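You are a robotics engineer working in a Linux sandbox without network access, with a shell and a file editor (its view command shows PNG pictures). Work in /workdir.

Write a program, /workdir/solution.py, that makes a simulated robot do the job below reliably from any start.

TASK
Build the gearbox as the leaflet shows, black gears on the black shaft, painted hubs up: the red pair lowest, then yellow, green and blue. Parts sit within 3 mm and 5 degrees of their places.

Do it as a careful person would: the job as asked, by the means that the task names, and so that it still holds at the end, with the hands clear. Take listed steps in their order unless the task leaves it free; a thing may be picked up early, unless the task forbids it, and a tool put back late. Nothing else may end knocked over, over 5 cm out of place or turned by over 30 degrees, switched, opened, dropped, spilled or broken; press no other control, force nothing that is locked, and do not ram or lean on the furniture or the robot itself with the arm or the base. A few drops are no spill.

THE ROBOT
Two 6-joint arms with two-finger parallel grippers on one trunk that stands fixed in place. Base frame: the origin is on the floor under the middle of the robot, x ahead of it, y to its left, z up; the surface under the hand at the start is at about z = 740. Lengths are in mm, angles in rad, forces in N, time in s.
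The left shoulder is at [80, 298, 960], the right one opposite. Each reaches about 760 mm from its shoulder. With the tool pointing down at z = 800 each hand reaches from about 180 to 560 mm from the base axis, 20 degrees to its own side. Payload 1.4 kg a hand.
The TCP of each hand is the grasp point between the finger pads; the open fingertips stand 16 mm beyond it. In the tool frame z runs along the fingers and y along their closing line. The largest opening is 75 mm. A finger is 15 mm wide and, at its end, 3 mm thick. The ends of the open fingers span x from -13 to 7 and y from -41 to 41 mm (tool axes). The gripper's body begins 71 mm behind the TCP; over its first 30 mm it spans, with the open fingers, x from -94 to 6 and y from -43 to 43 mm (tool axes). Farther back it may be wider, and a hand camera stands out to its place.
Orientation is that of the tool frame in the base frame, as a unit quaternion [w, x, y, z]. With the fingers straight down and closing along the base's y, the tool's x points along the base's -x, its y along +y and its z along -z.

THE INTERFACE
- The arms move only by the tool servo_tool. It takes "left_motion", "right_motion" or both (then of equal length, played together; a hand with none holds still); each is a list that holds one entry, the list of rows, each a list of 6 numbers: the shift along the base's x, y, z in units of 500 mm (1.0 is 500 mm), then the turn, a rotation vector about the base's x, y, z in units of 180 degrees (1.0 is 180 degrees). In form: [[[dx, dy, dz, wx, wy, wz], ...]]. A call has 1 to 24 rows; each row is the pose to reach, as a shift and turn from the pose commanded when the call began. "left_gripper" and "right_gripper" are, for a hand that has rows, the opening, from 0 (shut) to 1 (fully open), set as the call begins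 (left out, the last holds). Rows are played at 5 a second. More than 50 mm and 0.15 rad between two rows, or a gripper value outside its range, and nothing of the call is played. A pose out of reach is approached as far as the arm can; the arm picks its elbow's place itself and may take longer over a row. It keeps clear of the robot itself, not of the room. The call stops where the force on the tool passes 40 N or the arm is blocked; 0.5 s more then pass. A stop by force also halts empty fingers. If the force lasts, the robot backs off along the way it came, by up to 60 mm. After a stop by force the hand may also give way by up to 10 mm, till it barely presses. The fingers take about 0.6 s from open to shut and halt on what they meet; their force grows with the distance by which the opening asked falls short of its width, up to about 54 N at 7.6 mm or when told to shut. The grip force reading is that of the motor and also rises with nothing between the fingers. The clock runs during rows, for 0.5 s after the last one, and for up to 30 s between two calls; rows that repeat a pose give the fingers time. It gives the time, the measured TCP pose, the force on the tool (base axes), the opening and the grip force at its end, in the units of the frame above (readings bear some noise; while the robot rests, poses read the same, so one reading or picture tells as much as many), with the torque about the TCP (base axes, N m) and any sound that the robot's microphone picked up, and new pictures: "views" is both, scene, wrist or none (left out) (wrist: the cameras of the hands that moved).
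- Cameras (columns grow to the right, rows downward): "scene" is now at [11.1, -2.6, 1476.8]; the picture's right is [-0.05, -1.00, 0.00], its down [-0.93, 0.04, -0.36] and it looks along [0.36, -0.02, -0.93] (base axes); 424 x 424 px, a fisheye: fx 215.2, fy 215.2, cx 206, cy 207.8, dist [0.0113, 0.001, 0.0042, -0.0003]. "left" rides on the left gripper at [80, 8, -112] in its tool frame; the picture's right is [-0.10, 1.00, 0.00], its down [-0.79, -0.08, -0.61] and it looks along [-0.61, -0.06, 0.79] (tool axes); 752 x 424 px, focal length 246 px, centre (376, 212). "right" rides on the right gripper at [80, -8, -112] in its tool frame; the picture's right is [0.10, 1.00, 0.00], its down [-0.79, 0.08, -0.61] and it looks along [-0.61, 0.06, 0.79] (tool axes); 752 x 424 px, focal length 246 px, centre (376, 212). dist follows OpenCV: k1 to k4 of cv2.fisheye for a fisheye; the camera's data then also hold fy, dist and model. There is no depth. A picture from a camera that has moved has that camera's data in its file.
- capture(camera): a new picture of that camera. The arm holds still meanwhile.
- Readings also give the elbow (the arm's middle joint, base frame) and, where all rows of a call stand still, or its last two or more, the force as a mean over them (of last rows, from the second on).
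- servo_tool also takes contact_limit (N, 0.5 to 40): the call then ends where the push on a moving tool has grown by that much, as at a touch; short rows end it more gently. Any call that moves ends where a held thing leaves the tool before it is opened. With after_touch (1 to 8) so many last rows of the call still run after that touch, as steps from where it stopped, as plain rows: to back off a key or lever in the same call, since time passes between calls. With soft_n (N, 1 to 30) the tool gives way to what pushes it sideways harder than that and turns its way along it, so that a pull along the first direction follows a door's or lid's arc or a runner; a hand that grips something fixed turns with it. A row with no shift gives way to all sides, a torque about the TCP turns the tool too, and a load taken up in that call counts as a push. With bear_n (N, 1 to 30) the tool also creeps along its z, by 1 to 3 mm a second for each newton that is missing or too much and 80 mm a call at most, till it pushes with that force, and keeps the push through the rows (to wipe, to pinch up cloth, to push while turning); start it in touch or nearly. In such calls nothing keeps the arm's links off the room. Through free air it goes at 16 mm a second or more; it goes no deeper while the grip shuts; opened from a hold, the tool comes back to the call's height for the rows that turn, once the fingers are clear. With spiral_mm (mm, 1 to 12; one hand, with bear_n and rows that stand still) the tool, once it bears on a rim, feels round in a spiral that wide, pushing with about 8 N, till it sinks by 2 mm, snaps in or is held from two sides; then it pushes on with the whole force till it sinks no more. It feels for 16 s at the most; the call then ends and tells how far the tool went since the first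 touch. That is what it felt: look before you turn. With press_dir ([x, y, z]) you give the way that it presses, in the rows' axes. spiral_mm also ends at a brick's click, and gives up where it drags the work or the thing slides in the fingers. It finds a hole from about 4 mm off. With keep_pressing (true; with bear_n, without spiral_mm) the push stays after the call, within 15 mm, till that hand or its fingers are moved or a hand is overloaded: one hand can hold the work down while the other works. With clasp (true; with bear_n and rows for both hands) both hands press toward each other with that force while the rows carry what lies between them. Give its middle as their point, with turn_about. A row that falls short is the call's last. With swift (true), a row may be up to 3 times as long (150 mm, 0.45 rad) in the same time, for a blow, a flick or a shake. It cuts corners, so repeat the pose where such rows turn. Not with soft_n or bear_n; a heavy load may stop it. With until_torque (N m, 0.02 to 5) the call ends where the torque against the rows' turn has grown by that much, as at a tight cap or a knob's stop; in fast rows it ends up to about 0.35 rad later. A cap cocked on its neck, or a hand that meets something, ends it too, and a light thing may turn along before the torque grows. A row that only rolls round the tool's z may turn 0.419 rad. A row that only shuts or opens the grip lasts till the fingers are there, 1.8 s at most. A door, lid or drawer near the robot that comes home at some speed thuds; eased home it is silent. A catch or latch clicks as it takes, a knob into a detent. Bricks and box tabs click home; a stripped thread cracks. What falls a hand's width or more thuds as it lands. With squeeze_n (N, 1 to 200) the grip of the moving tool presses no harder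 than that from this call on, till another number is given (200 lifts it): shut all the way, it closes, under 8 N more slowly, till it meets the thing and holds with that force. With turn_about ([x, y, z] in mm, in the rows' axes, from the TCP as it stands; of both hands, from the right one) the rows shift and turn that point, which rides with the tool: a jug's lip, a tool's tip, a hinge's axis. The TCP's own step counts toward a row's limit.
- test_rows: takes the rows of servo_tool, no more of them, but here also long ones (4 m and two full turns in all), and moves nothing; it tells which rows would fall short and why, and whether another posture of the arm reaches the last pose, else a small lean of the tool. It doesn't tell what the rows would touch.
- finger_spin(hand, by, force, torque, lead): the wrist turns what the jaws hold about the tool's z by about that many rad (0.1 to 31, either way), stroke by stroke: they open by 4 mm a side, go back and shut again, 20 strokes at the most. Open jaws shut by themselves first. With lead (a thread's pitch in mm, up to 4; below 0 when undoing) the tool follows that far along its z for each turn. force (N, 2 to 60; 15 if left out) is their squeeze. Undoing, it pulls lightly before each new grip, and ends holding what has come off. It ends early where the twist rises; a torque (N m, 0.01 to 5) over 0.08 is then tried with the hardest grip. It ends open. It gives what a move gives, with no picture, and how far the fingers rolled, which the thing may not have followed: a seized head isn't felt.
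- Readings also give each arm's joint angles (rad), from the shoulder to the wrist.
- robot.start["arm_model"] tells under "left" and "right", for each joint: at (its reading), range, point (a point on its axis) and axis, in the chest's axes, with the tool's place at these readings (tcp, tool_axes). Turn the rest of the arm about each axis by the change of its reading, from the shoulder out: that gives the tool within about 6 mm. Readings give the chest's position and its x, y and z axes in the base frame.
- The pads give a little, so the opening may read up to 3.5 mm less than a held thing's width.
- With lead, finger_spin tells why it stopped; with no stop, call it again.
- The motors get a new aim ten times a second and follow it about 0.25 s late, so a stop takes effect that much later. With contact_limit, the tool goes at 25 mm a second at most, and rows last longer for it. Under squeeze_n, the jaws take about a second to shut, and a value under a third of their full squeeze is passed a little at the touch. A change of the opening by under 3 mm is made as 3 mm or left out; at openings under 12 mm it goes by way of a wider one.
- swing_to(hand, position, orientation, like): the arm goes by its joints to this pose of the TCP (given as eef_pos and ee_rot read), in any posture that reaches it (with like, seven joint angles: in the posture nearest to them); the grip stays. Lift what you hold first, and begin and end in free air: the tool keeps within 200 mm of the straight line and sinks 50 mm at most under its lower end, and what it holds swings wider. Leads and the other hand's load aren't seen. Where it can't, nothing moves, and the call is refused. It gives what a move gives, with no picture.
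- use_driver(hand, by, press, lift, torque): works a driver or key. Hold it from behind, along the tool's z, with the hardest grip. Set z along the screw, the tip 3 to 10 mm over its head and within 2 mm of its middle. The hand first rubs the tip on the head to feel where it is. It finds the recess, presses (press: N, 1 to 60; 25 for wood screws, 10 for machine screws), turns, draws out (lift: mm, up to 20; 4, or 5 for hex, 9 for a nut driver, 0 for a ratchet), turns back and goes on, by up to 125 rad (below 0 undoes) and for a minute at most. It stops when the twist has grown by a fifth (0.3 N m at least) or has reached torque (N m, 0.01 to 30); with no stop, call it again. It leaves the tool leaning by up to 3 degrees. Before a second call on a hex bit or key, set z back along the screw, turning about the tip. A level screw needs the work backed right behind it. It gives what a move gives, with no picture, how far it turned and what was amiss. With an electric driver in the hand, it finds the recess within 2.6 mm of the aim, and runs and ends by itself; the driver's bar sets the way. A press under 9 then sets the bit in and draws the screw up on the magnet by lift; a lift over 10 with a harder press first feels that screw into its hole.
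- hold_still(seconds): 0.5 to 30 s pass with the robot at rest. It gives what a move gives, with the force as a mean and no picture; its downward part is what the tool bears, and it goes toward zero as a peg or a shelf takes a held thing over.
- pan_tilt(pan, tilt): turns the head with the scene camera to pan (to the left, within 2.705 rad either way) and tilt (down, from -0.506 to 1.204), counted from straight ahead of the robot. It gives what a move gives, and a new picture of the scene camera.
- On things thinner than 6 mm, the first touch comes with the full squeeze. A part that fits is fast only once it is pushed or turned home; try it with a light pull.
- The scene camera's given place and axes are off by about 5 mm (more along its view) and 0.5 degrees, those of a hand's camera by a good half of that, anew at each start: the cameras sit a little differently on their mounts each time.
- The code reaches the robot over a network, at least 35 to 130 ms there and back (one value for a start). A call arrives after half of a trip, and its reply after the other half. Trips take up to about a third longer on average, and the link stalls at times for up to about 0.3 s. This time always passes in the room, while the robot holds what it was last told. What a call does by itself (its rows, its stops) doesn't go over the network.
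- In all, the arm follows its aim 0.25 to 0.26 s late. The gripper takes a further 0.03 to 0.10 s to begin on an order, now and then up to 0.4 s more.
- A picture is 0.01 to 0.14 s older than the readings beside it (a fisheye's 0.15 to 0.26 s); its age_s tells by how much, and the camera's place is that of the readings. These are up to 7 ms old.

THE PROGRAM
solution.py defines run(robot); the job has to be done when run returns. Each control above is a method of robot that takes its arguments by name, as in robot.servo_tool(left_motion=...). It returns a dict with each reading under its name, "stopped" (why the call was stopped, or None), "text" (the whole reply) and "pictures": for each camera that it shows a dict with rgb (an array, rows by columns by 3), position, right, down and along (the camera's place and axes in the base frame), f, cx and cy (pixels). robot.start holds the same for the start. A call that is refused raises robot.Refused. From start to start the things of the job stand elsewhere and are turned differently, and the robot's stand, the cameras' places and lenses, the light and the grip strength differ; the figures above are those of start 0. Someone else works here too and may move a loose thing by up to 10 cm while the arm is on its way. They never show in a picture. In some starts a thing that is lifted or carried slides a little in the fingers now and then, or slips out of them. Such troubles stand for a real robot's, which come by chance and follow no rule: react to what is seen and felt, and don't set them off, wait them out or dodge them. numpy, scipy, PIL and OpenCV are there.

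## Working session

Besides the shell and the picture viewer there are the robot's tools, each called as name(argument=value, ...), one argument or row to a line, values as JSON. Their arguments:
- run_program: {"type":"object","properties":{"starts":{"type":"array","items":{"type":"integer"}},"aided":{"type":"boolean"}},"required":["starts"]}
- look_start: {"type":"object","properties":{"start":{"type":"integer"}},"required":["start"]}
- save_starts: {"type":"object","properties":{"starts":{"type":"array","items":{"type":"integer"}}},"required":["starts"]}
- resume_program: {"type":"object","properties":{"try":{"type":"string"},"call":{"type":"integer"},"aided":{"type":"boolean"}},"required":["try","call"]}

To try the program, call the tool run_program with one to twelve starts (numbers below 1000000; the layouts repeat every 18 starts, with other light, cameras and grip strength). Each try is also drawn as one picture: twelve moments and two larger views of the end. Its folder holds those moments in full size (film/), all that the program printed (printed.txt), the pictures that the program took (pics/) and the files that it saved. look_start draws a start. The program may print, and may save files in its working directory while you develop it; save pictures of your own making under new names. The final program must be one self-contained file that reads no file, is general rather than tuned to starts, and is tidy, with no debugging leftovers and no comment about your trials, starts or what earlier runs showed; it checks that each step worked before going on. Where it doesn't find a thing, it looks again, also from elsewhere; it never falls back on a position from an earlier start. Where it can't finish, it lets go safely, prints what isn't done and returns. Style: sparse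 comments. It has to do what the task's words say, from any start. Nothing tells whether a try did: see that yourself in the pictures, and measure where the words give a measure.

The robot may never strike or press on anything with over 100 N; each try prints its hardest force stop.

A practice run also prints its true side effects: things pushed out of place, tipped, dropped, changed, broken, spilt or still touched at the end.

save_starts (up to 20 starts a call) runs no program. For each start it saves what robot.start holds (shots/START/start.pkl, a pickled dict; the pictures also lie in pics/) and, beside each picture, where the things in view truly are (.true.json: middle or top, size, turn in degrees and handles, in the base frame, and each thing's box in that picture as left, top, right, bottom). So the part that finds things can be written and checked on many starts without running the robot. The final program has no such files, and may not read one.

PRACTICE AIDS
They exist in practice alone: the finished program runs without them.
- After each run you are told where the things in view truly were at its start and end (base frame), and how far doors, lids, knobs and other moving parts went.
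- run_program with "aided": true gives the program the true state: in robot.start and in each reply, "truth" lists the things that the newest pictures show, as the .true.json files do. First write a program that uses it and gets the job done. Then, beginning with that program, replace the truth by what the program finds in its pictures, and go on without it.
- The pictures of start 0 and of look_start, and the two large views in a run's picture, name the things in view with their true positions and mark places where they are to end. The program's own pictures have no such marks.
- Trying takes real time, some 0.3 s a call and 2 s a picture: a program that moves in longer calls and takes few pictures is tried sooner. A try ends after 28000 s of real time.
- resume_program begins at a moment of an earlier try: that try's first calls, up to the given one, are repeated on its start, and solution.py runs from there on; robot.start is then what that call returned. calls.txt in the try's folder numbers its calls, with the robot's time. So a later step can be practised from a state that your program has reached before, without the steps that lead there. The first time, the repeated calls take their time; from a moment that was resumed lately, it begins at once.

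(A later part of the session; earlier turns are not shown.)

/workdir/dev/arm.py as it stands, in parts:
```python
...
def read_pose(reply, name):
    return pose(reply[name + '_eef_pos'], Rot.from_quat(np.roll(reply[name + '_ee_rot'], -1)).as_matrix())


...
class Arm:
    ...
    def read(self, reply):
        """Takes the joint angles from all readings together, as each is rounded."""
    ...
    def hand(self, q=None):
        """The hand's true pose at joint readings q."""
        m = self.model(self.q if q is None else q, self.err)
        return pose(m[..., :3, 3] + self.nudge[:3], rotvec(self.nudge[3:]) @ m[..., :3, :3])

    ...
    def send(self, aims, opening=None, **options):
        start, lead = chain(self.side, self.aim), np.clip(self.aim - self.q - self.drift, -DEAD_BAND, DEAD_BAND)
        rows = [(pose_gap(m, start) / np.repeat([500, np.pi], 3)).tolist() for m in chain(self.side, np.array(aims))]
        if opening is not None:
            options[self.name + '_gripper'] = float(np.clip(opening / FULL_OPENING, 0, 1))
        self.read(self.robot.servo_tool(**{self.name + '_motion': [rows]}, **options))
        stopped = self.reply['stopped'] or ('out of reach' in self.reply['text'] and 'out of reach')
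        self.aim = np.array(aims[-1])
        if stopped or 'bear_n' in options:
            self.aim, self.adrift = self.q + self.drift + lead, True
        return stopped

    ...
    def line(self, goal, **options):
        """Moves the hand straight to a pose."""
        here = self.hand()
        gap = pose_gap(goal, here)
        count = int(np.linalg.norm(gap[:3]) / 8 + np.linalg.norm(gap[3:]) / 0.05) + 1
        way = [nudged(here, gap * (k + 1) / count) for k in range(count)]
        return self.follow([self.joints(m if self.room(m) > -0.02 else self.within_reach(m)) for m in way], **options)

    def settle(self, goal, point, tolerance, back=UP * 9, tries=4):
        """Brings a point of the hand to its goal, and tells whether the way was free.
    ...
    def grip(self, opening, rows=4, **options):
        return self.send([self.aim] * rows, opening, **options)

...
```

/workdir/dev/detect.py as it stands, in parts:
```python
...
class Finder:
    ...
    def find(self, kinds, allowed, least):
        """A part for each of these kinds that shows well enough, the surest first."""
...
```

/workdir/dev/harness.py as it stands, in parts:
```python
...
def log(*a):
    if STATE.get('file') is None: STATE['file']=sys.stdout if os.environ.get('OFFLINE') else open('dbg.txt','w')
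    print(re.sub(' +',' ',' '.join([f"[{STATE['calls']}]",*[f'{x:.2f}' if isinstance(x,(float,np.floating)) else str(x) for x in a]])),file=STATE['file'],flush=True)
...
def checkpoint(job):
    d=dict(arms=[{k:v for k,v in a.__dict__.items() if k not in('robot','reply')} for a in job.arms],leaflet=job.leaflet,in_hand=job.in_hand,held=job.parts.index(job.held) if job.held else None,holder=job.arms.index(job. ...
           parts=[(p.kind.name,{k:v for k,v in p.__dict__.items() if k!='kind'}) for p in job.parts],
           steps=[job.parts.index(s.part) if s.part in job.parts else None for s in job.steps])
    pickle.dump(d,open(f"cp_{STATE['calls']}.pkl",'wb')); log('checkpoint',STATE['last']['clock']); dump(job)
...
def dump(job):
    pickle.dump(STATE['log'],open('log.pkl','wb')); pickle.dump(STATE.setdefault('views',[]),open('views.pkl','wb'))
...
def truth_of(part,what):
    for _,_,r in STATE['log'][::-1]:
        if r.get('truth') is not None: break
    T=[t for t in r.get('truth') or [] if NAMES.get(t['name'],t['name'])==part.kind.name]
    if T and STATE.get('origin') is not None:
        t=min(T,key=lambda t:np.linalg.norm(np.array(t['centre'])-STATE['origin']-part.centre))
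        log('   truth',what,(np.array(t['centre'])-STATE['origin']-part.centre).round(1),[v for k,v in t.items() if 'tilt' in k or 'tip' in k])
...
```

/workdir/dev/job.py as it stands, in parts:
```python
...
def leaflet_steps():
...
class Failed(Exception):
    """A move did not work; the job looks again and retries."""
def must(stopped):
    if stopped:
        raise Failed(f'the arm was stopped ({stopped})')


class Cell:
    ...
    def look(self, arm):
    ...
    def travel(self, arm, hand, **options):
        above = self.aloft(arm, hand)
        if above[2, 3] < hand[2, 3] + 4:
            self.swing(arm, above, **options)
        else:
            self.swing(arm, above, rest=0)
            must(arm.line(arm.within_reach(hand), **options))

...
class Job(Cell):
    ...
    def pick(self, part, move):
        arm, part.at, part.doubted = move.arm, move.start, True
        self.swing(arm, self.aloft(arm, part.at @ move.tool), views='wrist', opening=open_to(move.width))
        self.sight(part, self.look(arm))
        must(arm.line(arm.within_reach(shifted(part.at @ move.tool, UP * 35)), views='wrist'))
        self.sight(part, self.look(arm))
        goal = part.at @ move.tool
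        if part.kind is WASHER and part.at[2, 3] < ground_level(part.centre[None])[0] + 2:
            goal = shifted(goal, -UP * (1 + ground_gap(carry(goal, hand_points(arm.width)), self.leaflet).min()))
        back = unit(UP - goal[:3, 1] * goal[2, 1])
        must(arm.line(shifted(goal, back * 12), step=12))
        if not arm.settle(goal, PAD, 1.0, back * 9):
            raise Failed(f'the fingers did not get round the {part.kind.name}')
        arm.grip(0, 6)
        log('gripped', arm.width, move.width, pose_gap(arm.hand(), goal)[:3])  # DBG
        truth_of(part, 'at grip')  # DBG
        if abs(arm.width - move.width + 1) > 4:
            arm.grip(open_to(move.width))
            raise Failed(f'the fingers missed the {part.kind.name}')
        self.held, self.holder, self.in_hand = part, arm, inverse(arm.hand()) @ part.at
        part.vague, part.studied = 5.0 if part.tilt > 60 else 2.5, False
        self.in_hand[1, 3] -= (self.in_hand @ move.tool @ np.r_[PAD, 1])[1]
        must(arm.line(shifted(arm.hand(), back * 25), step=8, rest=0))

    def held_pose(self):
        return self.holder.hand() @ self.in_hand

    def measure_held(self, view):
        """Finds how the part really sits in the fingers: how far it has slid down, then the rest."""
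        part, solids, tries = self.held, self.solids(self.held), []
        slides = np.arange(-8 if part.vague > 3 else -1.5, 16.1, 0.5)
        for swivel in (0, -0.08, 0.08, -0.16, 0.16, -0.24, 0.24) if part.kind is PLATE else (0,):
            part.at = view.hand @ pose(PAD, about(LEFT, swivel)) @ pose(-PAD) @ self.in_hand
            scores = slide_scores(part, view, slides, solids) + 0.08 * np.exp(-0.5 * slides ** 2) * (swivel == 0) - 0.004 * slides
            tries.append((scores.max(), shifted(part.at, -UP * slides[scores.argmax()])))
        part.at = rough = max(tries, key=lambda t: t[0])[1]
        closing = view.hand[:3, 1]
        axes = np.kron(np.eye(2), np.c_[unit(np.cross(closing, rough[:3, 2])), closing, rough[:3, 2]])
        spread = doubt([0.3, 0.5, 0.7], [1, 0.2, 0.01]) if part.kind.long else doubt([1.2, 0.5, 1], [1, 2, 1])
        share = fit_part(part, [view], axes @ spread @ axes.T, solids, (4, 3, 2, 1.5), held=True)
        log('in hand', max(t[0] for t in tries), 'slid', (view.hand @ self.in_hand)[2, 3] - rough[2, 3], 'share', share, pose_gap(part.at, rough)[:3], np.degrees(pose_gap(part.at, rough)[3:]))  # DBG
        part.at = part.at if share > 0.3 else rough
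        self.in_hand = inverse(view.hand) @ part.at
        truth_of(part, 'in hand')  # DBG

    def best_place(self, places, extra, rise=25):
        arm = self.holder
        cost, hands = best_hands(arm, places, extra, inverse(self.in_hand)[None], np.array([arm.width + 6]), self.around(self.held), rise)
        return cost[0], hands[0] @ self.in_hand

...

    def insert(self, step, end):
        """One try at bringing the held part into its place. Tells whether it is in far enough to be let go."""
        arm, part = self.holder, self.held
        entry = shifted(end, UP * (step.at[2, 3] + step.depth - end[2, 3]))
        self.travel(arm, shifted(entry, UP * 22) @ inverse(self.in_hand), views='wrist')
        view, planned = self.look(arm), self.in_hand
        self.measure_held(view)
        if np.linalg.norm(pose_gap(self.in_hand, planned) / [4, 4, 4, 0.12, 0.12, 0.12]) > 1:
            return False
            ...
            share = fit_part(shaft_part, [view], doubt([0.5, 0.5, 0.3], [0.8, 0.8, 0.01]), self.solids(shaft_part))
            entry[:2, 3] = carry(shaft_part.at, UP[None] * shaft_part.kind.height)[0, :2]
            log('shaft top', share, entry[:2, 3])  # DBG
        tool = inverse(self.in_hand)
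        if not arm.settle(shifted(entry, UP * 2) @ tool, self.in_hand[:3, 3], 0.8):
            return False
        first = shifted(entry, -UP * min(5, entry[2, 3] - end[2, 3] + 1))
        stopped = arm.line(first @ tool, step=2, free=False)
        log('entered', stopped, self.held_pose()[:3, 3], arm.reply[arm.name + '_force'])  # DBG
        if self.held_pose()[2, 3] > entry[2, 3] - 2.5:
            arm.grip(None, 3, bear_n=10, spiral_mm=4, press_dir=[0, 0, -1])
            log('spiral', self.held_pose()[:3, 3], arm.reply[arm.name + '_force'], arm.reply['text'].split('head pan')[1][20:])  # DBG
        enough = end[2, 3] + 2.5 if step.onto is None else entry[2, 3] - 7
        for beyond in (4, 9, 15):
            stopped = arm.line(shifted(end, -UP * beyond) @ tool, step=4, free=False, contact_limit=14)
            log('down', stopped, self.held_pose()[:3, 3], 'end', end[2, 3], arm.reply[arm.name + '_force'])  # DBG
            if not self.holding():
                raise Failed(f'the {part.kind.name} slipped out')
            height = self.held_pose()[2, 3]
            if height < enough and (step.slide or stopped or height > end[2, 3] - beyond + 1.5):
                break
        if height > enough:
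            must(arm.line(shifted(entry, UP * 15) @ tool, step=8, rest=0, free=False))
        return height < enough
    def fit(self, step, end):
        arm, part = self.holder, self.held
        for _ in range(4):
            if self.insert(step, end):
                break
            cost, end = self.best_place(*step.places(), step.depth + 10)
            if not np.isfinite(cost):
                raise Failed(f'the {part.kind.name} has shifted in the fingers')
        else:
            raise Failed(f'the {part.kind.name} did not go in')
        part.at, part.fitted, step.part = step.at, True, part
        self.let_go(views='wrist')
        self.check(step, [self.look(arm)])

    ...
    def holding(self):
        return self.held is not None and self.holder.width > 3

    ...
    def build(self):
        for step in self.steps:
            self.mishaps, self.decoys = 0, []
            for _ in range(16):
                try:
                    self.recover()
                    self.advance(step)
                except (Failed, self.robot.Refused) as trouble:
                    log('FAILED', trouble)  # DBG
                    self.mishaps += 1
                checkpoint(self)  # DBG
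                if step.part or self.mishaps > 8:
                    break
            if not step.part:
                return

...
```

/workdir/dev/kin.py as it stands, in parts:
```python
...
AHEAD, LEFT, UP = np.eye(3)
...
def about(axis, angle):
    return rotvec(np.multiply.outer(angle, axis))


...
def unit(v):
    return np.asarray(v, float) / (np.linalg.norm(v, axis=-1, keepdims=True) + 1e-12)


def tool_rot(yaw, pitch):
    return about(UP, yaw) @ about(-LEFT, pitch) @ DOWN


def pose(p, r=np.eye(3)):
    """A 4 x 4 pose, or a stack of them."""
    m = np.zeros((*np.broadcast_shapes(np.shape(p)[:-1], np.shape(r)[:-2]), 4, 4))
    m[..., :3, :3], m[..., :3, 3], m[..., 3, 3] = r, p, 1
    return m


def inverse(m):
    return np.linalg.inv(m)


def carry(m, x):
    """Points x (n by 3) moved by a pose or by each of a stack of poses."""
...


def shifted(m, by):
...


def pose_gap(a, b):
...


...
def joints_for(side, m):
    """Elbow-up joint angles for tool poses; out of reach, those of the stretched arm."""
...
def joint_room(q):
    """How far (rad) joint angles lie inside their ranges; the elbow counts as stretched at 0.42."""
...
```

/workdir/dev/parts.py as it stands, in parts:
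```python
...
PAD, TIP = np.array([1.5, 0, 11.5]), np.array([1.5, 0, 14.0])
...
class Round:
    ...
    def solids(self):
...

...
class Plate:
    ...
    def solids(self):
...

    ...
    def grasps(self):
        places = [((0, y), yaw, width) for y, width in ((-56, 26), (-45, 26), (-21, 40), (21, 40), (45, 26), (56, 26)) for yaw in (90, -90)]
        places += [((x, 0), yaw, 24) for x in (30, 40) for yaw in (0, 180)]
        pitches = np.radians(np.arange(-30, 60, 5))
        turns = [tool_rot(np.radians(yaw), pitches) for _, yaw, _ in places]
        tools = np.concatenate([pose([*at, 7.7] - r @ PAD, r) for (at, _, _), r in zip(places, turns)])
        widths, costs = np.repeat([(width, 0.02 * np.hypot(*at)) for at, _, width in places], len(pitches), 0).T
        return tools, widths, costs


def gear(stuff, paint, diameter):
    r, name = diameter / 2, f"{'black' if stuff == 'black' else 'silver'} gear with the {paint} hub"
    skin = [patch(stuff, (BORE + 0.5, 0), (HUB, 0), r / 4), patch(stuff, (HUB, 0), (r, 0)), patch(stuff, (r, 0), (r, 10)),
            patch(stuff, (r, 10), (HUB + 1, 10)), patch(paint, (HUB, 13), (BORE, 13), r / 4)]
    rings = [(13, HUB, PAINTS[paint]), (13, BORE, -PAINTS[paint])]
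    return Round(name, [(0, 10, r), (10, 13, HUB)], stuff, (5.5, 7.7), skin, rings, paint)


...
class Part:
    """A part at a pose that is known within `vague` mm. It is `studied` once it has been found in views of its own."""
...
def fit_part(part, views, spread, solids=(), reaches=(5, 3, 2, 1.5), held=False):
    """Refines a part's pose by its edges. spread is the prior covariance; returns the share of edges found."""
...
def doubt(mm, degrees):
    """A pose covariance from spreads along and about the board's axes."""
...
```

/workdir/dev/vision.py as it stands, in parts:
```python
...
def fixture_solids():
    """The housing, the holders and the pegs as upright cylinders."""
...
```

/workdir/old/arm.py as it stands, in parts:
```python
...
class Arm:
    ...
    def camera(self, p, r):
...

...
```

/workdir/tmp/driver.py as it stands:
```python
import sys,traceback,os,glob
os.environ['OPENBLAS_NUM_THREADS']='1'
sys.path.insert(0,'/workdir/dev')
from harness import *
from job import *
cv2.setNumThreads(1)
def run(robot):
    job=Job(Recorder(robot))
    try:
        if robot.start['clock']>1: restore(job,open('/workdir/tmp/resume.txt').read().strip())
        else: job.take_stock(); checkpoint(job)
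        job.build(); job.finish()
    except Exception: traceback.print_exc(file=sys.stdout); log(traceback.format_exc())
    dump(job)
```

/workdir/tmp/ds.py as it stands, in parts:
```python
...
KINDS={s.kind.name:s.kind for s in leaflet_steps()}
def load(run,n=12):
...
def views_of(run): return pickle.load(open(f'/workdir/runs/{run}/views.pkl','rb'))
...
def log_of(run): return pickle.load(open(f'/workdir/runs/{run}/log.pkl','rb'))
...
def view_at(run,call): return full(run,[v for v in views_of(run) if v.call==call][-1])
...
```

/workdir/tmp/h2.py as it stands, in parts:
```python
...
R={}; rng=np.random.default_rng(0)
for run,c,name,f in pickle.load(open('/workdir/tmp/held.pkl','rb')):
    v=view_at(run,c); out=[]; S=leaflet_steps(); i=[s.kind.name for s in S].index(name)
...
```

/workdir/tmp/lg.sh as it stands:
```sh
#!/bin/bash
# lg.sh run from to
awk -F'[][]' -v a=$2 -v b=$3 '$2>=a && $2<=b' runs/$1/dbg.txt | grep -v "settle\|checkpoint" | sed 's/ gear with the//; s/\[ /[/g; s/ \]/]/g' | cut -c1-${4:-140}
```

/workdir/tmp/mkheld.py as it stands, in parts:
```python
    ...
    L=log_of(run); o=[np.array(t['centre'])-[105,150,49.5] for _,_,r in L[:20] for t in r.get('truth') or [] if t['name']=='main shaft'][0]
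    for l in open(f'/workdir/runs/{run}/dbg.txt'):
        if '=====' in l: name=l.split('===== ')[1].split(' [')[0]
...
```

View /workdir/tmp/a.png

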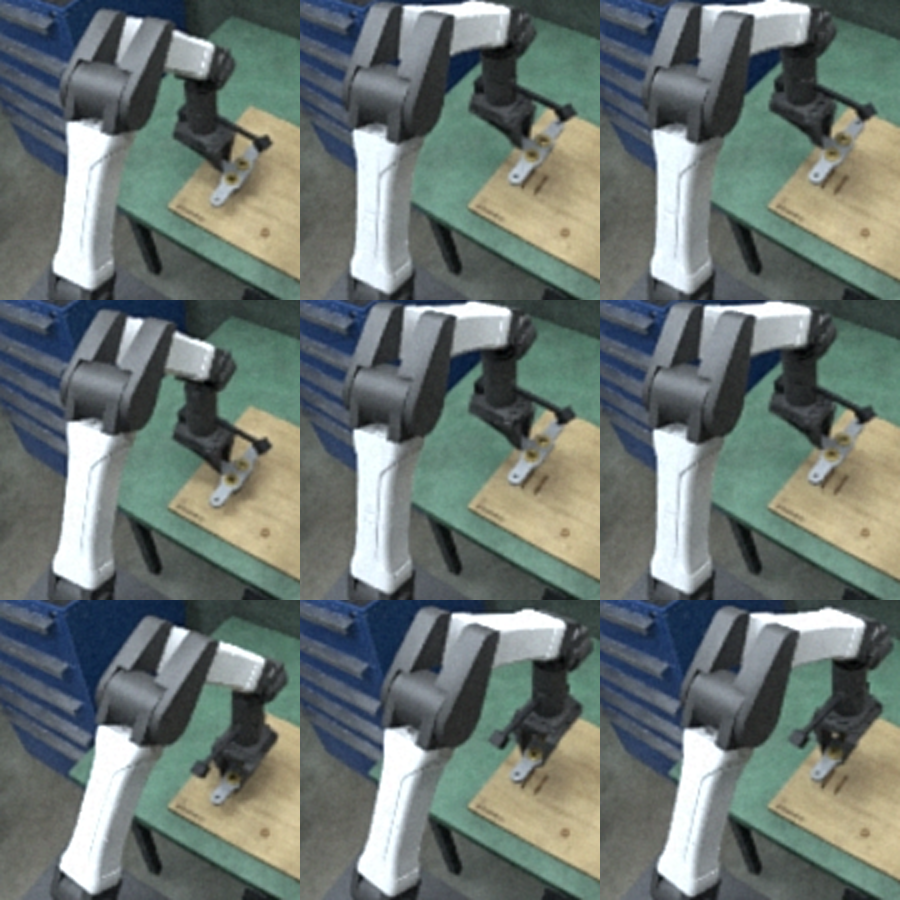

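```bash
cd /workdir; cp tmp/driver.py solution.py; python3 - <<'E'
p='dev/parts.py'; s=open(p).read()
a=s.index("        places = [((0, y), yaw, width)"); b=s.index("def gear(")
s=s[:a]+'''        """Flat sides only, and near the middle for choice: on its round sides the plate swivels."""
        places = [((0, y), yaw, 26, 3.0) for y in (-46, 46) for yaw in (90, -90)] + [((31, 0), yaw, 24, 0.0) for yaw in (0, 180)]
        rows = [(pose([*at, z] - r @ PAD, r), width, cost + 0.1 * z) for at, yaw, width, cost in places for z in (4.5, 7.7)
                for r in tool_rot(np.radians(yaw), np.radians(np.arange(-30, 60, 5)))]
        return [np.array(column) for column in zip(*rows)]


'''+s[b:]
open(p,'w').write(s)
p='dev/job.py'; s=open(p).read()
s=s.replace("log('down', stopped, ","log('down', bool(stopped), ").replace("log('entered', stopped, ","log('entered', bool(stopped), ")
s=s.replace("log('in hand', max(t[0] for t in tries),","log('in hand', max(t[0] for t in tries), 'tilt', part.tilt,")
s=s.replace(", arm.reply['text'].split('head pan')[1][20:])",")")
open(p,'w').write(s)
E
```

```text
(no output)
```

resume_program(
  try="018_start7",
  call=360,
  aided=true,
)

```text
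start 7: the program ran to its end; ended at 904 s after 24 calls; force stops 0; side effects: none; picture: runs/021_start7/film.png
truly, at the start (base frame, mm): ball bearing middle [451.0, 159.0, 759.0], turned -22.0 degrees; main shaft middle [624.0, 110.0, 804.0], turned -90.0 degrees; thrust washer middle [624.0, 185.0, 763.0], turned -90.0 degrees; dowel pin middle [360.0, 244.0, 765.0], turned 156.0 degrees; ball bearing middle [463.0, -261.0, 759.0], turned -93.0 degrees; output shaft middle [624.0, -190.0, 801.0], turned -90.0 degrees; dowel pin middle [425.0, -95.0, 765.0], turned -162.0 degrees; smallest black gear middle [585.0, 312.0, 760.0], turned -62.0 degrees; largest silver gear middle [447.0, -339.0, 760.0], turned -81.0 degrees; small black gear middle [576.0, 117.0, 760.0], turned 64.0 degrees; large silver gear middle [346.0, -280.0, 760.0], turned 69.0 degrees; large black gear middle [569.0, 221.0, 760.0], turned 52.0 degrees; small silver gear middle [556.0, -389.0, 760.0], turned -113.0 degrees; largest black gear middle [386.0, 46.0, 760.0], turned 61.0 degrees; smallest silver gear middle [424.0, -185.0, 760.0], turned 119.0 degrees; shift drum middle [576.0, -197.0, 799.0], turned -151.0 degrees
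truly, at the end (base frame, mm): ball bearing middle [519.0, -18.0, 783.0], turned -47.0 degrees; main shaft middle [519.0, -18.0, 818.0], turned -103.0 degrees; dowel pin middle [519.0, 34.0, 846.0], turned 144.0 degrees; output shaft middle [519.0, -61.0, 815.0], turned -70.0 degrees; dowel pin middle [519.0, -114.0, 846.0], turned -146.0 degrees; smallest black gear middle [519.0, -19.0, 795.0], turned -121.0 degrees; largest silver gear middle [519.0, -61.0, 795.0], turned -9.0 degrees; small black gear middle [519.0, -18.0, 808.0], turned 27.0 degrees; large silver gear middle [519.0, -61.0, 808.0], turned 138.0 degrees; large black gear middle [519.0, -18.0, 821.0], turned 20.0 degrees; small silver gear middle [519.0, -61.0, 821.0], turned -45.0 degrees; largest black gear middle [519.0, -18.0, 834.0], turned 64.0 degrees; smallest silver gear middle [519.0, -61.0, 834.0], turned 150.0 degrees; shift drum middle [569.0, -40.0, 815.0], turned -117.0 degrees; end plate middle [540.0, -39.0, 851.0], turned -90.0 degrees
The gearbox is built.
```

```bash
cd /workdir; tmp/lg.sh 021_start7 360 500 130 | grep -v "view \|STOPPED\|sight"
```

```text
[360] FAILED no ball bearing can be taken
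[360] FAILED no ball bearing can be taken
[360] FAILED no black shaft can be taken
[360] FAILED no silver shaft can be taken
[360] FAILED no black red hub can be taken
[360] FAILED no silver red hub can be taken
[360] FAILED no black yellow hub can be taken
[360] FAILED no silver yellow hub can be taken
[360] FAILED no black green hub can be taken
[360] FAILED no silver green hub can be taken
[360] FAILED no black blue hub can be taken
[360] FAILED no silver blue hub can be taken
[360] FAILED no thrust washer can be taken
[360] FAILED no thrust washer can be taken
[360] FAILED no shift drum can be taken
[360] FAILED no dowel pin can be taken
[360] FAILED no dowel pin can be taken
[360] ===== end plate [-60. 330. 14.] 0.00
[360] plan left cost 2.60 pick 0.53 pitch 40.00 width 24 own 0.77 via None
[366] gripped 23.00 24 [-0.14 0.89 -0.22]
[369] in hand 0.78 tilt 0.56 slid 0.50 share 0.85 [-0.5 0.39 0.26] [-0.06 -0. -0.45]
[377] entered False [-0.28 -0.17 111.67] [-2.0, 1.8, -2.6]
[378] spiral [2.1 1.21 83.42] [0.6, -1.9, 4.9]
[379] down False [1. 0.87 86.33] end 89.80 [-2.2, 1.1, 7.4]
[380] down False [1.29 0.4 85.02] end 89.80 [-1.2, 2.2, 12.9]
[382] placed 0.75 0.54
```

```bash
cd /workdir; tmp/lg.sh 018_start21 322 375 120 | grep -v "view \|STOPPED\|found\|gone" | cut -c1-120; echo; tmp/lg.sh 018_start21 86 96 120 | grep -v "view \|STOPPED"; grep "= silver gear with the blue" -A3 runs/018_start21/dbg.txt | head -3
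```

```text
[322] entered None [-0.71 21.23 109.09] [1.1, 0.1, -0.7]
[323] down None [-0.27 21.59 73.07] end 74.00 [-0.1, 0.8, 9.5]
[325] placed 0.94 0.07
[325] truth placed [0. 0. -1.] [0]
[325] ===== silver blue hub [109.86 -289.32 6.61] 0.02
[325] plan right cost 0.30 pick 0.13 pitch 35.00 width 43.00 own 0.02 via None
[328] sight 1.23 share 0.99 seen 1.34 [-0.18 0.09 -0.02]
[329] sight 0.93 share 0.96 seen 0.75 [-0.05 -0.01 0.]
[334] gripped 41.80 43.00 [1.15 -0.02 0.94]
[334] truth at grip [3.4 -0.8 -0.1] [0]
[337] in hand 0.62 slid -1.00 share 0.67 [0.27 0.04 0.32] [-0.32 0.19 0.]
[337] truth in hand [2.6 2.5 -2.] [1]
[337] shaft top 0.52 [-0.06 -20.77]
[345] entered None [3.3 -17.83 108.57] [0.8, 1.0, 4.2]
[346] spiral [1.89 -15.24 105.42] [1.9, 0.2, 7.5] 
[347] down None [10.32 -15.38 77.05] end 74.00 [1.7, 2.3, 4.8]
[349] placed 0.01 -0.28
[349] truth placed [31. -39. -46.] [111]
[354] placed 0.00 0.00
[354] truth placed [31. -39. -46.] [111]
[374] FAILED the silver blue hub is not in its place

[93] entered None [1.62 -19.87 32.98] [-1.0, -1.4, -0.5]
[94] spiral [2.42 -16.18 12.68] [-0.1, 0.8, 7.0] 
[95] down None [3.6 -18.49 12.94] end 14.00 [0.7, 0.3, 5.9]
[325] ===== silver gear with the blue hub [ 109.86 -289.32 6.61] 0.02
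[325] plan right cost 0.30 pick 0.13 pitch 35.00 width 43.00 own 0.02 via None
[328] sight 1.23 share 0.99 seen 1.34 [-0.18 0.09 -0.02]
```

```bash
cd /workdir; awk -F'[][]' '$2>=329 && $2<=347' runs/018_start21/dbg.txt | grep "settle\|view" | cut -c1-110; grep -c settle runs/018_start21/dbg.txt; python3 - <<'E'
import sys; sys.path.insert(0,'/workdir/tmp')
from ds import *
run='018_start21'; L=log_of(run)
for k in range(336,348):
    n,kw,r=L[k]; print(k,n,r['right_eef_pos'],np.delete(r['right_joint angles'],2),r['right_force'],r['right_gripper_width'])
E
grep mount runs/018_start21/dbg.txt; python3 tmp/pv.py 1.2 2 200 560 170 424 018_start21:337 349
```

```text
[331] settle [-1.53 0.21 -1.37]
[333] settle [ 0.66 -0.09 -1.09]
[338] settle [2.12 1.93 3.66]
[340] settle [2.85 1.68 1.18]
[342] settle [ 1.43 -0.23 0.02]
[344] settle [-1.1 -1.02 -0.17]
65
336 servo_tool [629.2, -230.6, 904.9] [ 0.09  0.88  0.94  0.74  1.36 -0.36] [-1.1, -0.5, -1.5] 41.8
337 servo_tool [519.1, 37.0, 905.1] [ 0.61  0.84  1.    0.69  1.43 -0.26] [-0.8, 0.2, -1.3] 41.8
338 servo_tool [517.2, 37.5, 881.5] [ 0.61  0.84  1.11  0.59  1.42 -0.26] [2.2, 1.5, -1.8] 41.8
339 servo_tool [518.2, 38.3, 892.8] [ 0.61  0.83  1.08  0.61  1.42 -0.26] [-0.8, -0.7, -1.5] 41.8
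340 servo_tool [516.5, 37.3, 882.8] [ 0.61  0.83  1.11  0.59  1.42 -0.26] [1.0, 0.8, 0.1] 41.8
341 servo_tool [519.5, 36.9, 889.3] [ 0.61  0.83  1.09  0.61  1.42 -0.26] [0.5, -0.5, -1.9] 41.8
342 servo_tool [517.9, 39.2, 884.0] [ 0.61  0.84  1.1   0.59  1.42 -0.26] [-1.2, -1.0, -0.4] 41.8
343 servo_tool [521.4, 40.1, 893.6] [ 0.61  0.84  1.07  0.61  1.42 -0.26] [0.2, 0.6, -2.3] 41.8
344 servo_tool [521.0, 39.2, 884.2] [ 0.61  0.85  1.08  0.6   1.42 -0.26] [-0.5, -0.7, 0.1] 41.8
345 servo_tool [522.3, 42.0, 883.7] [ 0.61  0.83  1.12  0.55  1.42 -0.26] [0.8, 1.0, 4.2] 41.8
346 servo_tool [520.7, 42.7, 880.1] [ 0.61  0.76  1.3   0.35  1.4  -0.25] [1.9, 0.2, 7.5] 41.8
347 servo_tool [528.9, 44.1, 850.9] [ 0.61  0.87  1.19  0.41  1.44 -0.26] [1.7, 2.3, 4.8] 41.7
[5] mount 0.92 [ 81.25 -9.44 -111.02]
[12] mount 0.90 [ 75.95 7.72 -109.04]
```

View /workdir/tmp/a.png

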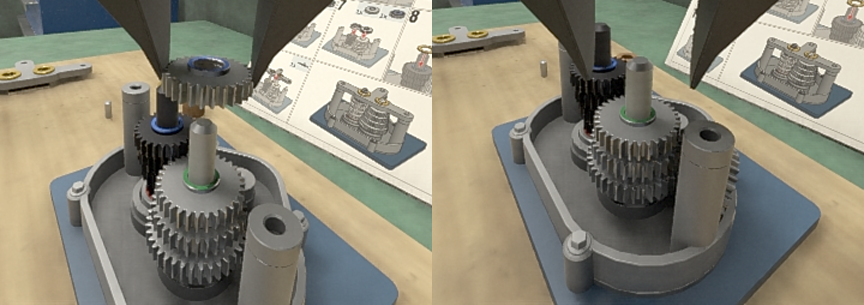

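```bash
cd /workdir; python3 tmp/mkheld.py 018_start{7,10,19,21,23,34} 017_start{7,10,19,21,22,23}; python3 - <<'E'
import sys; sys.path.insert(0,'/workdir/tmp')
from ds import *
# logged errors along the line of sight
for what in ('at grip','in hand'):
  R={}
  for run in glob.glob('runs/018_*'):
    run=run[5:]; VV=sorted(views_of(run),key=lambda v:v.call)
    for l in open(f'runs/{run}/dbg.txt'):
        if '=====' in l: name=l.split('===== ')[1].split(' [')[0]; name=name if 'gear' not in name else name.split()[0]+' gear'
        if 'truth '+what in l:
            c=int(l[1:l.index(']')]); v=[v for v in VV if v.call<=c][-1]; e=np.array(l.split('[')[2].split(']')[0].split(),float)
            y=v.hand[:3,1]; f=unit(np.cross(y,UP)); 
            if np.linalg.norm(e)<9: R.setdefault(name,[]).append([e@f,e@y,e[2]])
  for n,r in R.items():
    r=np.array(r); print(what,n,len(r),'mean',r.mean(0).round(1),'sd',r.std(0).round(1),'fwd',np.sort(r[:,0])[[0,1,-2,-1]].round(1) if len(r)>3 else '')
E
```

```text
156
at grip ball bearing 12 mean [ 0.5 -0.3  0. ] sd [0.8 0.8 0.5] fwd [-0.7 -0.4  1.2  2.8]
at grip black shaft 6 mean [-0.   0.  -0.5] sd [0.2 0.4 0.1] fwd [-0.2 -0.1  0.1  0.3]
at grip silver shaft 6 mean [-0.1  0.1 -0.6] sd [0.3 0.5 0. ] fwd [-0.3 -0.2 -0.   0.6]
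at grip black gear 30 mean [ 0.7 -0.5 -0.6] sd [1.  0.8 1.1] fwd [-1.3 -0.9  1.9  4.7]
at grip silver gear 27 mean [ 0.2  0.3 -0.4] sd [0.7 0.7 0.6] fwd [-1.  -0.9  1.   2.7]
at grip thrust washer 10 mean [ 0.5  0.2 -0.3] sd [0.6 0.7 0.4] fwd [-0.4 -0.2  1.1  1.1]
at grip shift drum 6 mean [-1.   0.4 -0.8] sd [0.5 0.7 0.2] fwd [-2.  -1.1 -0.6 -0.5]
at grip dowel pin 10 mean [ 0.6 -0.3 -0.5] sd [1.  0.8 0.1] fwd [-1.2 -0.6  1.7  2.2]
in hand ball bearing 12 mean [ 0.4 -0.3 -0.9] sd [0.4 0.6 1. ] fwd [-0.2 -0.1  0.6  1.5]
in hand black shaft 6 mean [ 0.2 -0.  -0.2] sd [0.2 0.5 0.4] fwd [-0.1 -0.   0.3  0.6]
in hand silver shaft 6 mean [-0.1 -0.5 -0.2] sd [0.6 0.2 0.3] fwd [-0.9 -0.8  0.6  0.6]
in hand black gear 28 mean [ 0.9  0.1 -1.1] sd [0.9 0.4 0.7] fwd [-1.8 -0.1  2.1  2.3]
in hand silver gear 26 mean [ 0.7 -0.2 -0.8] sd [0.9 0.3 0.6] fwd [-1.3 -0.2  2.2  3.6]
in hand thrust washer 10 mean [ 0.5 -0.1  0.7] sd [1.2 0.4 0.8] fwd [-1.8 -1.6  1.9  2. ]
in hand dowel pin 11 mean [ 1.5 -0.1 -0.9] sd [0.8 0.4 0.6] fwd [0.2 0.7 2.6 2.8]
```

```bash
cd /workdir; cat > tmp/h4.py <<'E'
import sys; sys.path.insert(0,'/workdir/tmp')
from ds import *
builtins.log=builtins.truth_of=lambda *a:None
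R={}; rng=np.random.default_rng(0); S=leaflet_steps()
for run,c,name,f in pickle.load(open('/workdir/tmp/held.pkl','rb')):
    k=KINDS[name]
    if k.long or np.hypot(*f[:2])>60: continue
    v=view_at(run,c); out=[]; i=[s.kind.name for s in S].index(name); sol=fixture_solids()+[s for q in S[:i] for s in Part(q.kind,q.at).solids()]
    y=v.hand[:3,1]; fw=unit(np.cross(y,UP)); f=f+[0,0,.5]; axes=np.kron(np.eye(2),np.c_[fw,y,UP])
    for sx,sz,sp in ((1.2,1,2),(2.5,.7,2),(2.5,.7,1),(3,3,2)):
        for dx,dz in ((0,0),(-3.5,0),(0,1.5)):
            p=Part(k,pose(f+fw*dx+UP*dz)); sh=fit_part(p,[v],axes@doubt([sx,.5,sz],[1,sp,1])@axes.T,sol,(4,3,2,1.5),held=True); out.append((p.at[:3,3]-f)@fw)
    R.setdefault(name if 'gear' not in name else name.split()[0]+' gear',[]).append(out)
for n,r in R.items():
    r=np.array(r); print(n,len(r),'\n mean',r.mean(0).round(1).reshape(-1,3).tolist(),'\n sd',r.std(0).round(1).reshape(-1,3).tolist())
E
python3 tmp/h4.py
```

```text
ball bearing 24 
 mean [[0.0, -2.2, -0.5], [-0.1, -1.4, -1.1], [-0.1, -1.4, -1.0], [0.2, -1.3, 0.0]] 
 sd [[0.3, 0.9, 0.3], [0.4, 1.1, 0.7], [0.4, 1.2, 0.6], [0.4, 1.1, 0.3]]
black gear 39 
 mean [[-0.0, -2.8, -0.6], [-0.1, -1.6, -1.6], [-0.1, -1.5, -1.6], [-0.0, -2.2, -0.4]] 
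 sd [[0.2, 0.5, 0.4], [0.7, 1.1, 0.9], [0.6, 1.1, 0.9], [0.5, 0.7, 0.5]]
silver gear 38 
 mean [[0.0, -2.6, -0.7], [0.1, -0.9, -1.8], [0.1, -0.8, -1.8], [0.1, -2.0, -0.4]] 
 sd [[0.3, 0.5, 0.3], [0.5, 0.8, 0.7], [0.6, 0.8, 0.7], [0.7, 0.7, 0.7]]
thrust washer 11 
 mean [[-0.2, -3.3, -0.6], [-0.6, -3.2, -1.8], [-0.8, -3.2, -1.8], [-0.1, -3.0, -0.2]] 
 sd [[0.3, 0.2, 0.4], [0.7, 0.6, 1.0], [0.8, 0.7, 1.0], [0.9, 0.9, 0.6]]
```

```bash
cd /workdir; sed -i 's/for sx,sz,sp in .*/for sx,sz,sp in ((4,1.2,1),(6,2,1),(10,10,1),(10,10,3)):/; s/(4,3,2,1.5),held/(4,3,2,1.5,1.5),held/' tmp/h4.py; python3 tmp/h4.py
```

```text
ball bearing 24 
 mean [[-0.0, -1.2, -0.5], [0.1, -1.0, -0.2], [0.3, -0.8, 0.4], [0.4, -0.7, 0.5]] 
 sd [[0.4, 1.2, 0.3], [0.5, 1.3, 0.3], [0.8, 1.6, 1.0], [0.7, 1.6, 0.9]]
black gear 39 
 mean [[-0.1, -1.1, -1.4], [0.0, -1.0, -1.0], [0.0, -1.0, -0.4], [-0.2, -1.0, -0.3]] 
 sd [[0.6, 1.1, 0.8], [0.7, 1.2, 0.9], [1.3, 1.7, 1.4], [1.5, 1.8, 1.6]]
silver gear 38 
 mean [[0.1, -0.6, -1.5], [0.1, -0.5, -1.1], [0.3, -0.2, 0.1], [0.3, -0.3, 0.3]] 
 sd [[0.7, 0.7, 0.7], [1.0, 1.1, 1.0], [2.0, 2.0, 1.9], [2.5, 2.4, 2.4]]
thrust washer 11 
 mean [[-0.7, -3.0, -1.6], [-0.4, -2.5, -1.1], [0.7, -1.8, 0.6], [0.8, -1.6, 1.0]] 
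 sd [[1.0, 0.6, 1.1], [1.4, 1.1, 1.1], [2.9, 2.5, 1.3], [2.8, 2.9, 2.2]]
```

```bash
cd /workdir; sed 's/if k.long or np.hypot(\*f\[:2\])>60/if k not in (DOWEL,DRUM) or np.hypot(*f[:2])>90/; s/for sx,sz,sp in .*/for sx,sz,sp in ((.3,.7,.2),(1.5,.6,.2),(2.5,.6,.2),(2.5,.6,2)):/; s/(-3.5,0),(0,1.5)/(-2,0),(0,1)/' tmp/h4.py > tmp/h5.py; python3 tmp/h5.py; tmp/lg.sh 018_start34 385 440 110 | grep -v "view \|STOPPED"
```

```text
dowel pin 16 
 mean [[-0.0, -2.0, -0.0], [-0.5, -1.6, -0.4], [-0.7, -1.4, -1.3], [-0.7, -1.5, -1.3]] 
 sd [[0.0, 0.0, 0.0], [0.5, 0.5, 0.5], [0.7, 0.6, 0.9], [0.7, 0.6, 0.9]]
shift drum 1 
 mean [[-0.0, -1.9, 0.0], [0.3, -0.9, 0.4], [0.3, -0.7, 0.5], [-0.9, -0.5, -0.1]] 
 sd [[0.0, 0.0, 0.0], [0.0, 0.0, 0.0], [0.0, 0.0, 0.0], [0.0, 0.0, 0.0]]
[390] gripped 6.50 8 [2.2 0.61 0.56]
[390] truth at grip [2.2 -0.8 -0.6] [0]
[394] in hand 0.72 slid -0.50 share 0.63 [0.05 0.07 0.12] [-0.18 0.11 0.]
[394] truth in hand [2.1 -1.9 -1.2] [0]
[398] entered None [0.62 73.72 89.34] [-2.4, 1.8, 9.4]
[399] spiral [1.25 73.72 89.26] [-2.7, 0.9, 9.3] 
[400] down None [1.12 73.26 87.88] end 81.00 [-3.2, 2.8, 18.2]
[401] down stopped in row 8 (left hand): the force on the tool changed by as much as was asked; the commanded 
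[402] down stopped in row 6 (left hand): the force on the tool changed by as much as was asked; the commanded 
[407] in hand 0.76 slid 0.00 share 0.57 [-0.03 -0.01 -0.14] [-0.16 0.1 -0.]
[407] truth in hand [2. -1.8 -1.2] [0]
[415] entered None [-0.04 73.24 88.94] [-2.1, 1.3, 14.7]
[416] spiral [-1.26 75.81 81.72] [-2.7, 0.8, 1.1] 
[417] down None [-1.45 74.39 81.98] end 81.00 [-3.8, 2.3, 3.6]
[419] placed 0.64 1.22
[419] truth placed [1. 0. -0.5] [0]
[419] ===== dowel pin [24.02 -354.55 11.05] 0.04
[419] plan right cost 0.27 pick 0.02 pitch 15.00 width 8 own 0.11 via None
[421] sight 0.94 share 0.68 seen 0.88 [0.36 -0.1 0.]
[422] sight 0.98 share 0.58 seen 1.13 [-0.16 -0.06 -0.]
[429] gripped 6.70 8 [-0.56 0.91 -2.36]
[429] truth at grip [-0.2 -0.3 -0.6] [1]
[433] in hand 0.73 slid 1.00 share 0.44 [-0.03 -0.13 -0.46] [-0.21 -0.08 0.]
[433] truth in hand [0.4 -0.6 -0.] [0]
[435] entered None [0.83 -74.43 87.91] [2.4, -0.2, 1.3]
[436] spiral [0.25 -73.73 78.79] [-3.2, -2.2, 7.7] 
[437] down None [0.32 -73.6 78.87] end 81.00 [-3.5, -0.9, 11.4]
[439] placed 0.59 1.18
[439] truth placed [1. 0. -0.5] [0]
[439] ===== end plate [-60. 330. 14.] 0.00
[439] plan left cost 1.37 pick 0.18 pitch 0.00 width 40.00 own 0.42 via None
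```

```bash
cd /workdir; python3 - <<'E'
p='dev/job.py'; s=open(p).read()
a=s.index("        part.at = rough = max(tries"); b=s.index("        share = fit_part(part, [view], axes @ spread")
s=s[:a]+'''        rough, expected = max(tries, key=lambda t: t[0])[1], view.hand @ self.in_hand
        slid = np.linalg.norm(pose_gap(rough, expected) / [3, 3, 2.5, 0.05, 0.05, 0.05]) > 1
        part.at = rough = rough if slid else expected
        closing, depth = view.hand[:3, 1], min(part.vague, 1.2 if slid or part.kind.long else 2.5)
        axes = np.kron(np.eye(2), np.c_[unit(np.cross(closing, rough[:3, 2])), closing, rough[:3, 2]])
        spread = doubt([depth, 0.5, 2 if part.vague > 3 else 0.8], [1, 0.2, 0.01] if part.kind.long else [1, 1.5, 1])
'''+s[b:]
s=s.replace("        part.vague, part.studied = 5.0 if part.tilt > 60 else 2.5, False\n","        part.vague, part.studied = 5.0 if part.tilt > 60 else part.vague if part.kind.long else 2.5, False\n")
s=s.replace("        self.in_hand = inverse(view.hand) @ part.at\n        truth_of(part, 'in hand')","        self.in_hand, part.vague = inverse(view.hand) @ part.at, min(part.vague, 2.5)\n        truth_of(part, 'in hand')")
a=s.index("    def insert(self"); b=s.index("        part.at, part.fitted, step.part = step.at, True, part")
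s=s[:a]+'''    def insert(self, step, end, farther):
        """One try at bringing the held part into its place, aiming so much farther from the camera.

        Tells whether it is in far enough to be let go.
        """
        arm, part = self.holder, self.held
        entry = shifted(end, UP * (step.at[2, 3] + step.depth - end[2, 3]))
        self.travel(arm, shifted(entry, UP * 22) @ inverse(self.in_hand), views='wrist')
        view, planned = self.look(arm), self.in_hand
        self.measure_held(view)
        if np.linalg.norm(pose_gap(self.in_hand, planned) / [4, 4, 4, 0.12, 0.12, 0.12]) > 1:
            return False
        if step.onto:
            shaft_part = step.onto.part
            shaft_part.at = step.onto.at
            share = fit_part(shaft_part, [view], doubt([0.5, 0.5, 0.3], [0.8, 0.8, 0.01]), self.solids(shaft_part))
            entry[:2, 3] = carry(shaft_part.at, UP[None] * shaft_part.kind.height)[0, :2]
            log('shaft top', share, entry[:2, 3])  # DBG
        entry = shifted(entry, farther * unit((entry[:3, 3] - view.eye) * [1, 1, 0]))
        tool = inverse(self.in_hand)
        if not arm.settle(shifted(entry, UP * 3) @ tool, self.in_hand[:3, 3], 0.8):
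            return False
        first = shifted(entry, -UP * min(6, entry[2, 3] - end[2, 3] + 2))
        stopped = arm.line(first @ tool, step=2, free=False)
        log('entered', bool(stopped), self.held_pose()[:3, 3], arm.reply[arm.name + '_force'])  # DBG
        if self.held_pose()[2, 3] > entry[2, 3] - 2.5:
            arm.grip(None, 3, bear_n=10, spiral_mm=4, press_dir=[0, 0, -1])
            log('spiral', self.held_pose()[:3, 3], arm.reply[arm.name + '_force'])  # DBG
        if self.push_home(step, end, entry):
            return True
        must(arm.line(shifted(arm.hand(), UP * (entry[2, 3] + 15 - self.held_pose()[2, 3])), step=8, rest=0, free=False))
        return False

    def push_home(self, step, end, entry):
        """Lowers the held part until it is in far enough; one that cannot slide on by itself, until it is felt to sit."""
        enough = end[2, 3] + 2.5 if step.onto is None else entry[2, 3] - 7
        for beyond in (4, 9, 15):
            stopped = self.holder.line(shifted(end, -UP * beyond) @ inverse(self.in_hand), step=4, free=False, contact_limit=14)
            foot = self.held_pose()[:3, 3]
            log('down', bool(stopped), foot, 'end', end[2, 3], self.holder.reply[self.holder.name + '_force'])  # DBG
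            if not self.holding():
                raise Failed(f'the {step.kind.name} slipped out')
            if step.onto and np.linalg.norm(foot[:2] - end[:2, 3]) > 7:
                return False
            if foot[2] < enough and (step.slide or stopped or foot[2] > end[2, 3] - beyond + 1.5):
                break
        return foot[2] < enough

    def fit(self, step, end):
        arm, part = self.holder, self.held
        for farther in (0, 0, -2.5, 2.5, 0):
            if self.insert(step, end, farther):
                break
            cost, end = self.best_place(*step.places(), step.depth + 10)
            if not np.isfinite(cost):
                raise Failed(f'the {part.kind.name} has shifted in the fingers')
        else:
            raise Failed(f'the {part.kind.name} did not go in')
'''+s[b:]
s=s.replace('''            for _ in range(16):
                try:''','''            for _ in range(16):
                if step.part or self.mishaps > 8:
                    break
                try:''')
s=s.replace('''                checkpoint(self)  # DBG
                if step.part or self.mishaps > 8:
                    break
''','''                checkpoint(self)  # DBG
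''')
open(p,'w').write(s)
E
python3 - <<'E'
import sys; sys.path.insert(0,'/workdir/tmp')
from ds import *
for run in sorted(glob.glob('runs/01[78]_*')):
    run=run[5:]; L=log_of(run); o=[np.array(t['centre'])-[105,150,49.5] for _,_,r in L[:20] for t in r.get('truth') or [] if t['name']=='main shaft'][0]
    for k,(n,kw,r) in enumerate(L):
        if 'left the tool' in (r.get('stopped') or ''):
            h='left' if 'left_motion' in kw else 'right'; j=max(i for i in range(k) if L[i][1].get(h+'_gripper')==0)
            print(run,k,'calls since grip',k-j,'dt',round(r['clock']-L[j][2]['clock'],1),'from',(L[j][2][h+'_eef_pos']-o).round(),'at',(r[h+'_eef_pos']-o).round(),L[j][2][h+'_gripper_width'])
E
tmp/lg.sh 018_start34 93 100 100; tmp/lg.sh 018_start7 103 112 130;  tmp/lg.sh 018_start19 275 283 130; tmp/lg.sh 018_start10 270 278 130
```

```text
017_start19 273 calls since grip 2 dt 3.6 from [-195. -147.   17.] at [-192. -148.  156.] 41.4
017_start23 212 calls since grip 2 dt 3.5 from [-122. -130.   28.] at [-118. -131.  149.] 56.6
017_start23 394 calls since grip 3 dt 6.2 from [-193.  -17.   23.] at [-106. -150.  148.] 41.9
018_start10 327 calls since grip 2 dt 3.8 from [ -54. -329.   72.] at [ -51. -328.  189.] 27.0
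018_start19 216 calls since grip 2 dt 3.5 from [ 158. -345.   24.] at [ 153. -344.  123.] 46.4
018_start19 234 calls since grip 4 dt 9.9 from [ 150. -340.   27.] at [-146.   68.   66.] 45.6
[97] FAILED the fingers did not get round the silver shaft
[97] ===== silver shaft [105.18 -150.13 46.97] 0.09
[105] sight 1.25 share 1.00 seen 1.57 [0.29 0. 0.04]
[106] sight -0.87 share 0.00 seen 1.42 [0. 0. 0.]
[106] FAILED the black red hub has moved
[106] ===== black red hub [66.2 352.27 6.54] 0.06
[110] believed -0.91 0.00 [66.2 352.27 6.54] 0.06
[110] search 0.85 [119.2 361.65 6.51] 0.05 0:0.85/0.59 35:0.87/0.56
[110] truth studied [-0.2 -0.6 -1.] [0]
[110] plan left cost 0.59 pick 0.08 pitch 30.00 width 25.00 own 0.02 via None
[111] sight 1.22 share 1.00 seen 1.57 [-0.06 0.45 0.06]
[112] sight 0.88 share 0.96 seen 1.41 [0.39 -0.44 -0.06]
[275] believed 1.17 0.99 [-193.35 -153.53 1.33] 26.01
[275] truth studied [1.4 0.5 -0.8] [27]
[275] plan right cost 2.73 pick 0.02 pitch -15.00 width 43.00 own 0.02 via [0. 0. 1. -108.5 -156.5 0.]
[276] sight 1.33 share 1.00 seen 1.58 [0.34 -0.25 -0.06]
[277] sight -0.83 share 0.00 seen 1.92 [0. 0. 0.]
[277] FAILED the silver blue hub has moved
[277] ===== silver blue hub [-193.01 -153.78 1.27] 26.08
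[281] believed -0.87 0.06 [-193.01 -153.78 1.27] 26.08
[281] search 0.97 [-210.09 -80.16 -7.54] 0.00 0:0.97/0.92 35:0.52/0.57 90:0.45/0.22 145:0.49/0.00 180:0.43/0.00
[281] truth studied [1.1 0.2 -1.] [0]
[281] plan right cost 0.16 pick 0.02 pitch 15.00 width 43.00 own 0.02 via None
[282] sight 1.24 share 1.00 seen 1.36 [0.42 -0.43 0.01]
[283] view 90 right share 0.64 [-0.54 -0.12 -0.05] [-0.01 0.01 0.03]
[283] sight 0.71 share 0.72 seen 1.52 [0.09 0.12 0.03]
[272] sight 1.07 share 0.94 seen 1.08 [0.18 0.16 0.08]
[273] sight 0.09 share 0.52 seen 1.09 [-0.18 -0.24 -0.15]
[273] FAILED the thrust washer has moved
[273] ===== thrust washer [105.18 225.16 9.08] 0.02
[277] believed 1.07 0.83 [104.92 225.39 8.96] 0.05
[277] truth studied [0.1 -0.4 -0.5] [0]
[277] plan left cost 0.54 pick 0.19 pitch 45.00 width 26 own 0.03 via None
[278] sight 1.17 share 0.95 seen 1.30 [0.08 0.22 0.01]
```

```bash
cd /workdir; awk -F'[][]' '$2>=88 && $2<=99' runs/018_start34/dbg.txt | cut -c1-100; python3 - <<'E'
import sys; sys.path.insert(0,'/workdir/tmp')
from ds import *
for run,ks in (('018_start34',(480,481,532)),('018_start23',(439,443)),('017_start10',(164,))):
    L=log_of(run)
    for k in ks:
        n,kw,r=L[k]; h='left' if 'left_motion' in kw else 'right'; t=r['text']; i=t.find('out of reach')
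        print(run,k,h,r[h+'_eef_pos'],np.delete(r[h+'_joint angles'],2),t[max(i-60,0):i+130].replace('\n',' '))
E
```

```text
[90] sight 0.87 share 0.85 seen 0.56 [ 0.12 -0.1 -0. ]
[91] sight 0.76 share 0.76 seen 0.48 [ 0.07 -0.03 -0.02]
[93] settle [-0.66 0.57 1.42]
[95] settle [-1.45 -0.16 -1.12]
[97] settle [-2.16 -0.61 -4.9 ]
[97] FAILED the fingers did not get round the silver shaft
[97] checkpoint 274.50
[97] ===== silver shaft [ 105.18 -150.13 46.97] 0.09
018_start34 480 left [486.3, 280.0, 883.3] [-0.25  0.84  1.24  1.44  0.51 -2.05] 0.513, -2.054] left_elbow: [270.1, 353.9, 1135.0] left hand out of reach, approached as far as the arm can: row 1 (row 1: joint 6 at its end (1 is at the shoulder); short by 13.0 mm and 0.01
018_start34 481 left [458.8, 278.2, 911.4] [-0.27  0.7   1.39  1.45  0.51 -2.06] 0.513, -2.058] left_elbow: [242.9, 349.9, 1161.9] left hand out of reach, approached as far as the arm can: row 2 (row 2: joint 6 at its end (1 is at the shoulder); short by 20.0 mm and 0.01
018_start34 532 left [426.1, 278.4, 924.9] [-0.27  0.57  1.51  1.46  0.58 -2.04] 0.585, -2.037] left_elbow: [215.9, 343.1, 1183.1] left hand out of reach, approached as far as the arm can: row 12 (row 12: joint 6 at its end (1 is at the shoulder); short by 13.0 mm and 0.
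018_start23 439 left [443.5, 272.1, 932.3] [-0.25  0.63  1.4   1.51  0.53 -2.02] 0.534, -2.023] left_elbow: [230.0, 344.0, 1172.9] left hand out of reach, approached as far as the arm can: row 11 (row 11: joint 4, 6 at its end (1 is at the shoulder); short by 15.0 mm and
018_start23 443 left [431.2, 277.3, 940.9] [-0.27  0.58  1.45  1.52  0.54 -2.05] 0.539, -2.049] left_elbow: [218.1, 345.0, 1181.0] left hand out of reach, approached as far as the arm can: row 1 (row 1: joint 4, 6 at its end (1 is at the shoulder); short by 9.0 mm and 0.
017_start10 164 left [318.4, 80.2, 851.8] [0.91 0.07 2.45 0.02 2.16 0.69] , 2.161, 0.686] left_elbow: [83.9, 268.9, 1222.9] left hand out of reach, approached as far as the arm can: row 4 (row 4: the arm would meet the robot's body; short by 25.0 mm and 0.017 rad)
```

```bash
cd /workdir; cat > solution.py <<'E'
import sys,traceback,os,glob,pickle
sys.path.insert(0,'/workdir/dev')
from harness import *
from job import *
def run(robot):
    start=read_pose(robot.start,'left'); out=[]; rng=np.random.default_rng(0)
    while len(out)<260:
        R=tool_rot(rng.uniform(-2.4,1.2),rng.uniform(-.7,.7))@about(AHEAD,rng.uniform(-.5,.5)); y,z=rng.uniform(-160,240),rng.uniform(755,950)
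        P=pose(np.array([[x,y,z] for x in np.linspace(420,200,12)]),R); ok=joint_room(joints_for(1,P))>0
        if not ok[:7].all(): continue
        P=P[:np.argmin(np.r_[ok,False])]
        rows=[(pose_gap(m,start)/np.repeat([500,np.pi],3)).tolist() for m in P]
        try: r=robot.test_rows(left_motion=[rows]); out.append((P,r['text']))
        except robot.Refused as e: out.append((P,'REF '+str(e)))
    pickle.dump(out,open('probe.pkl','wb'))
E
```

```text
(no output)
```

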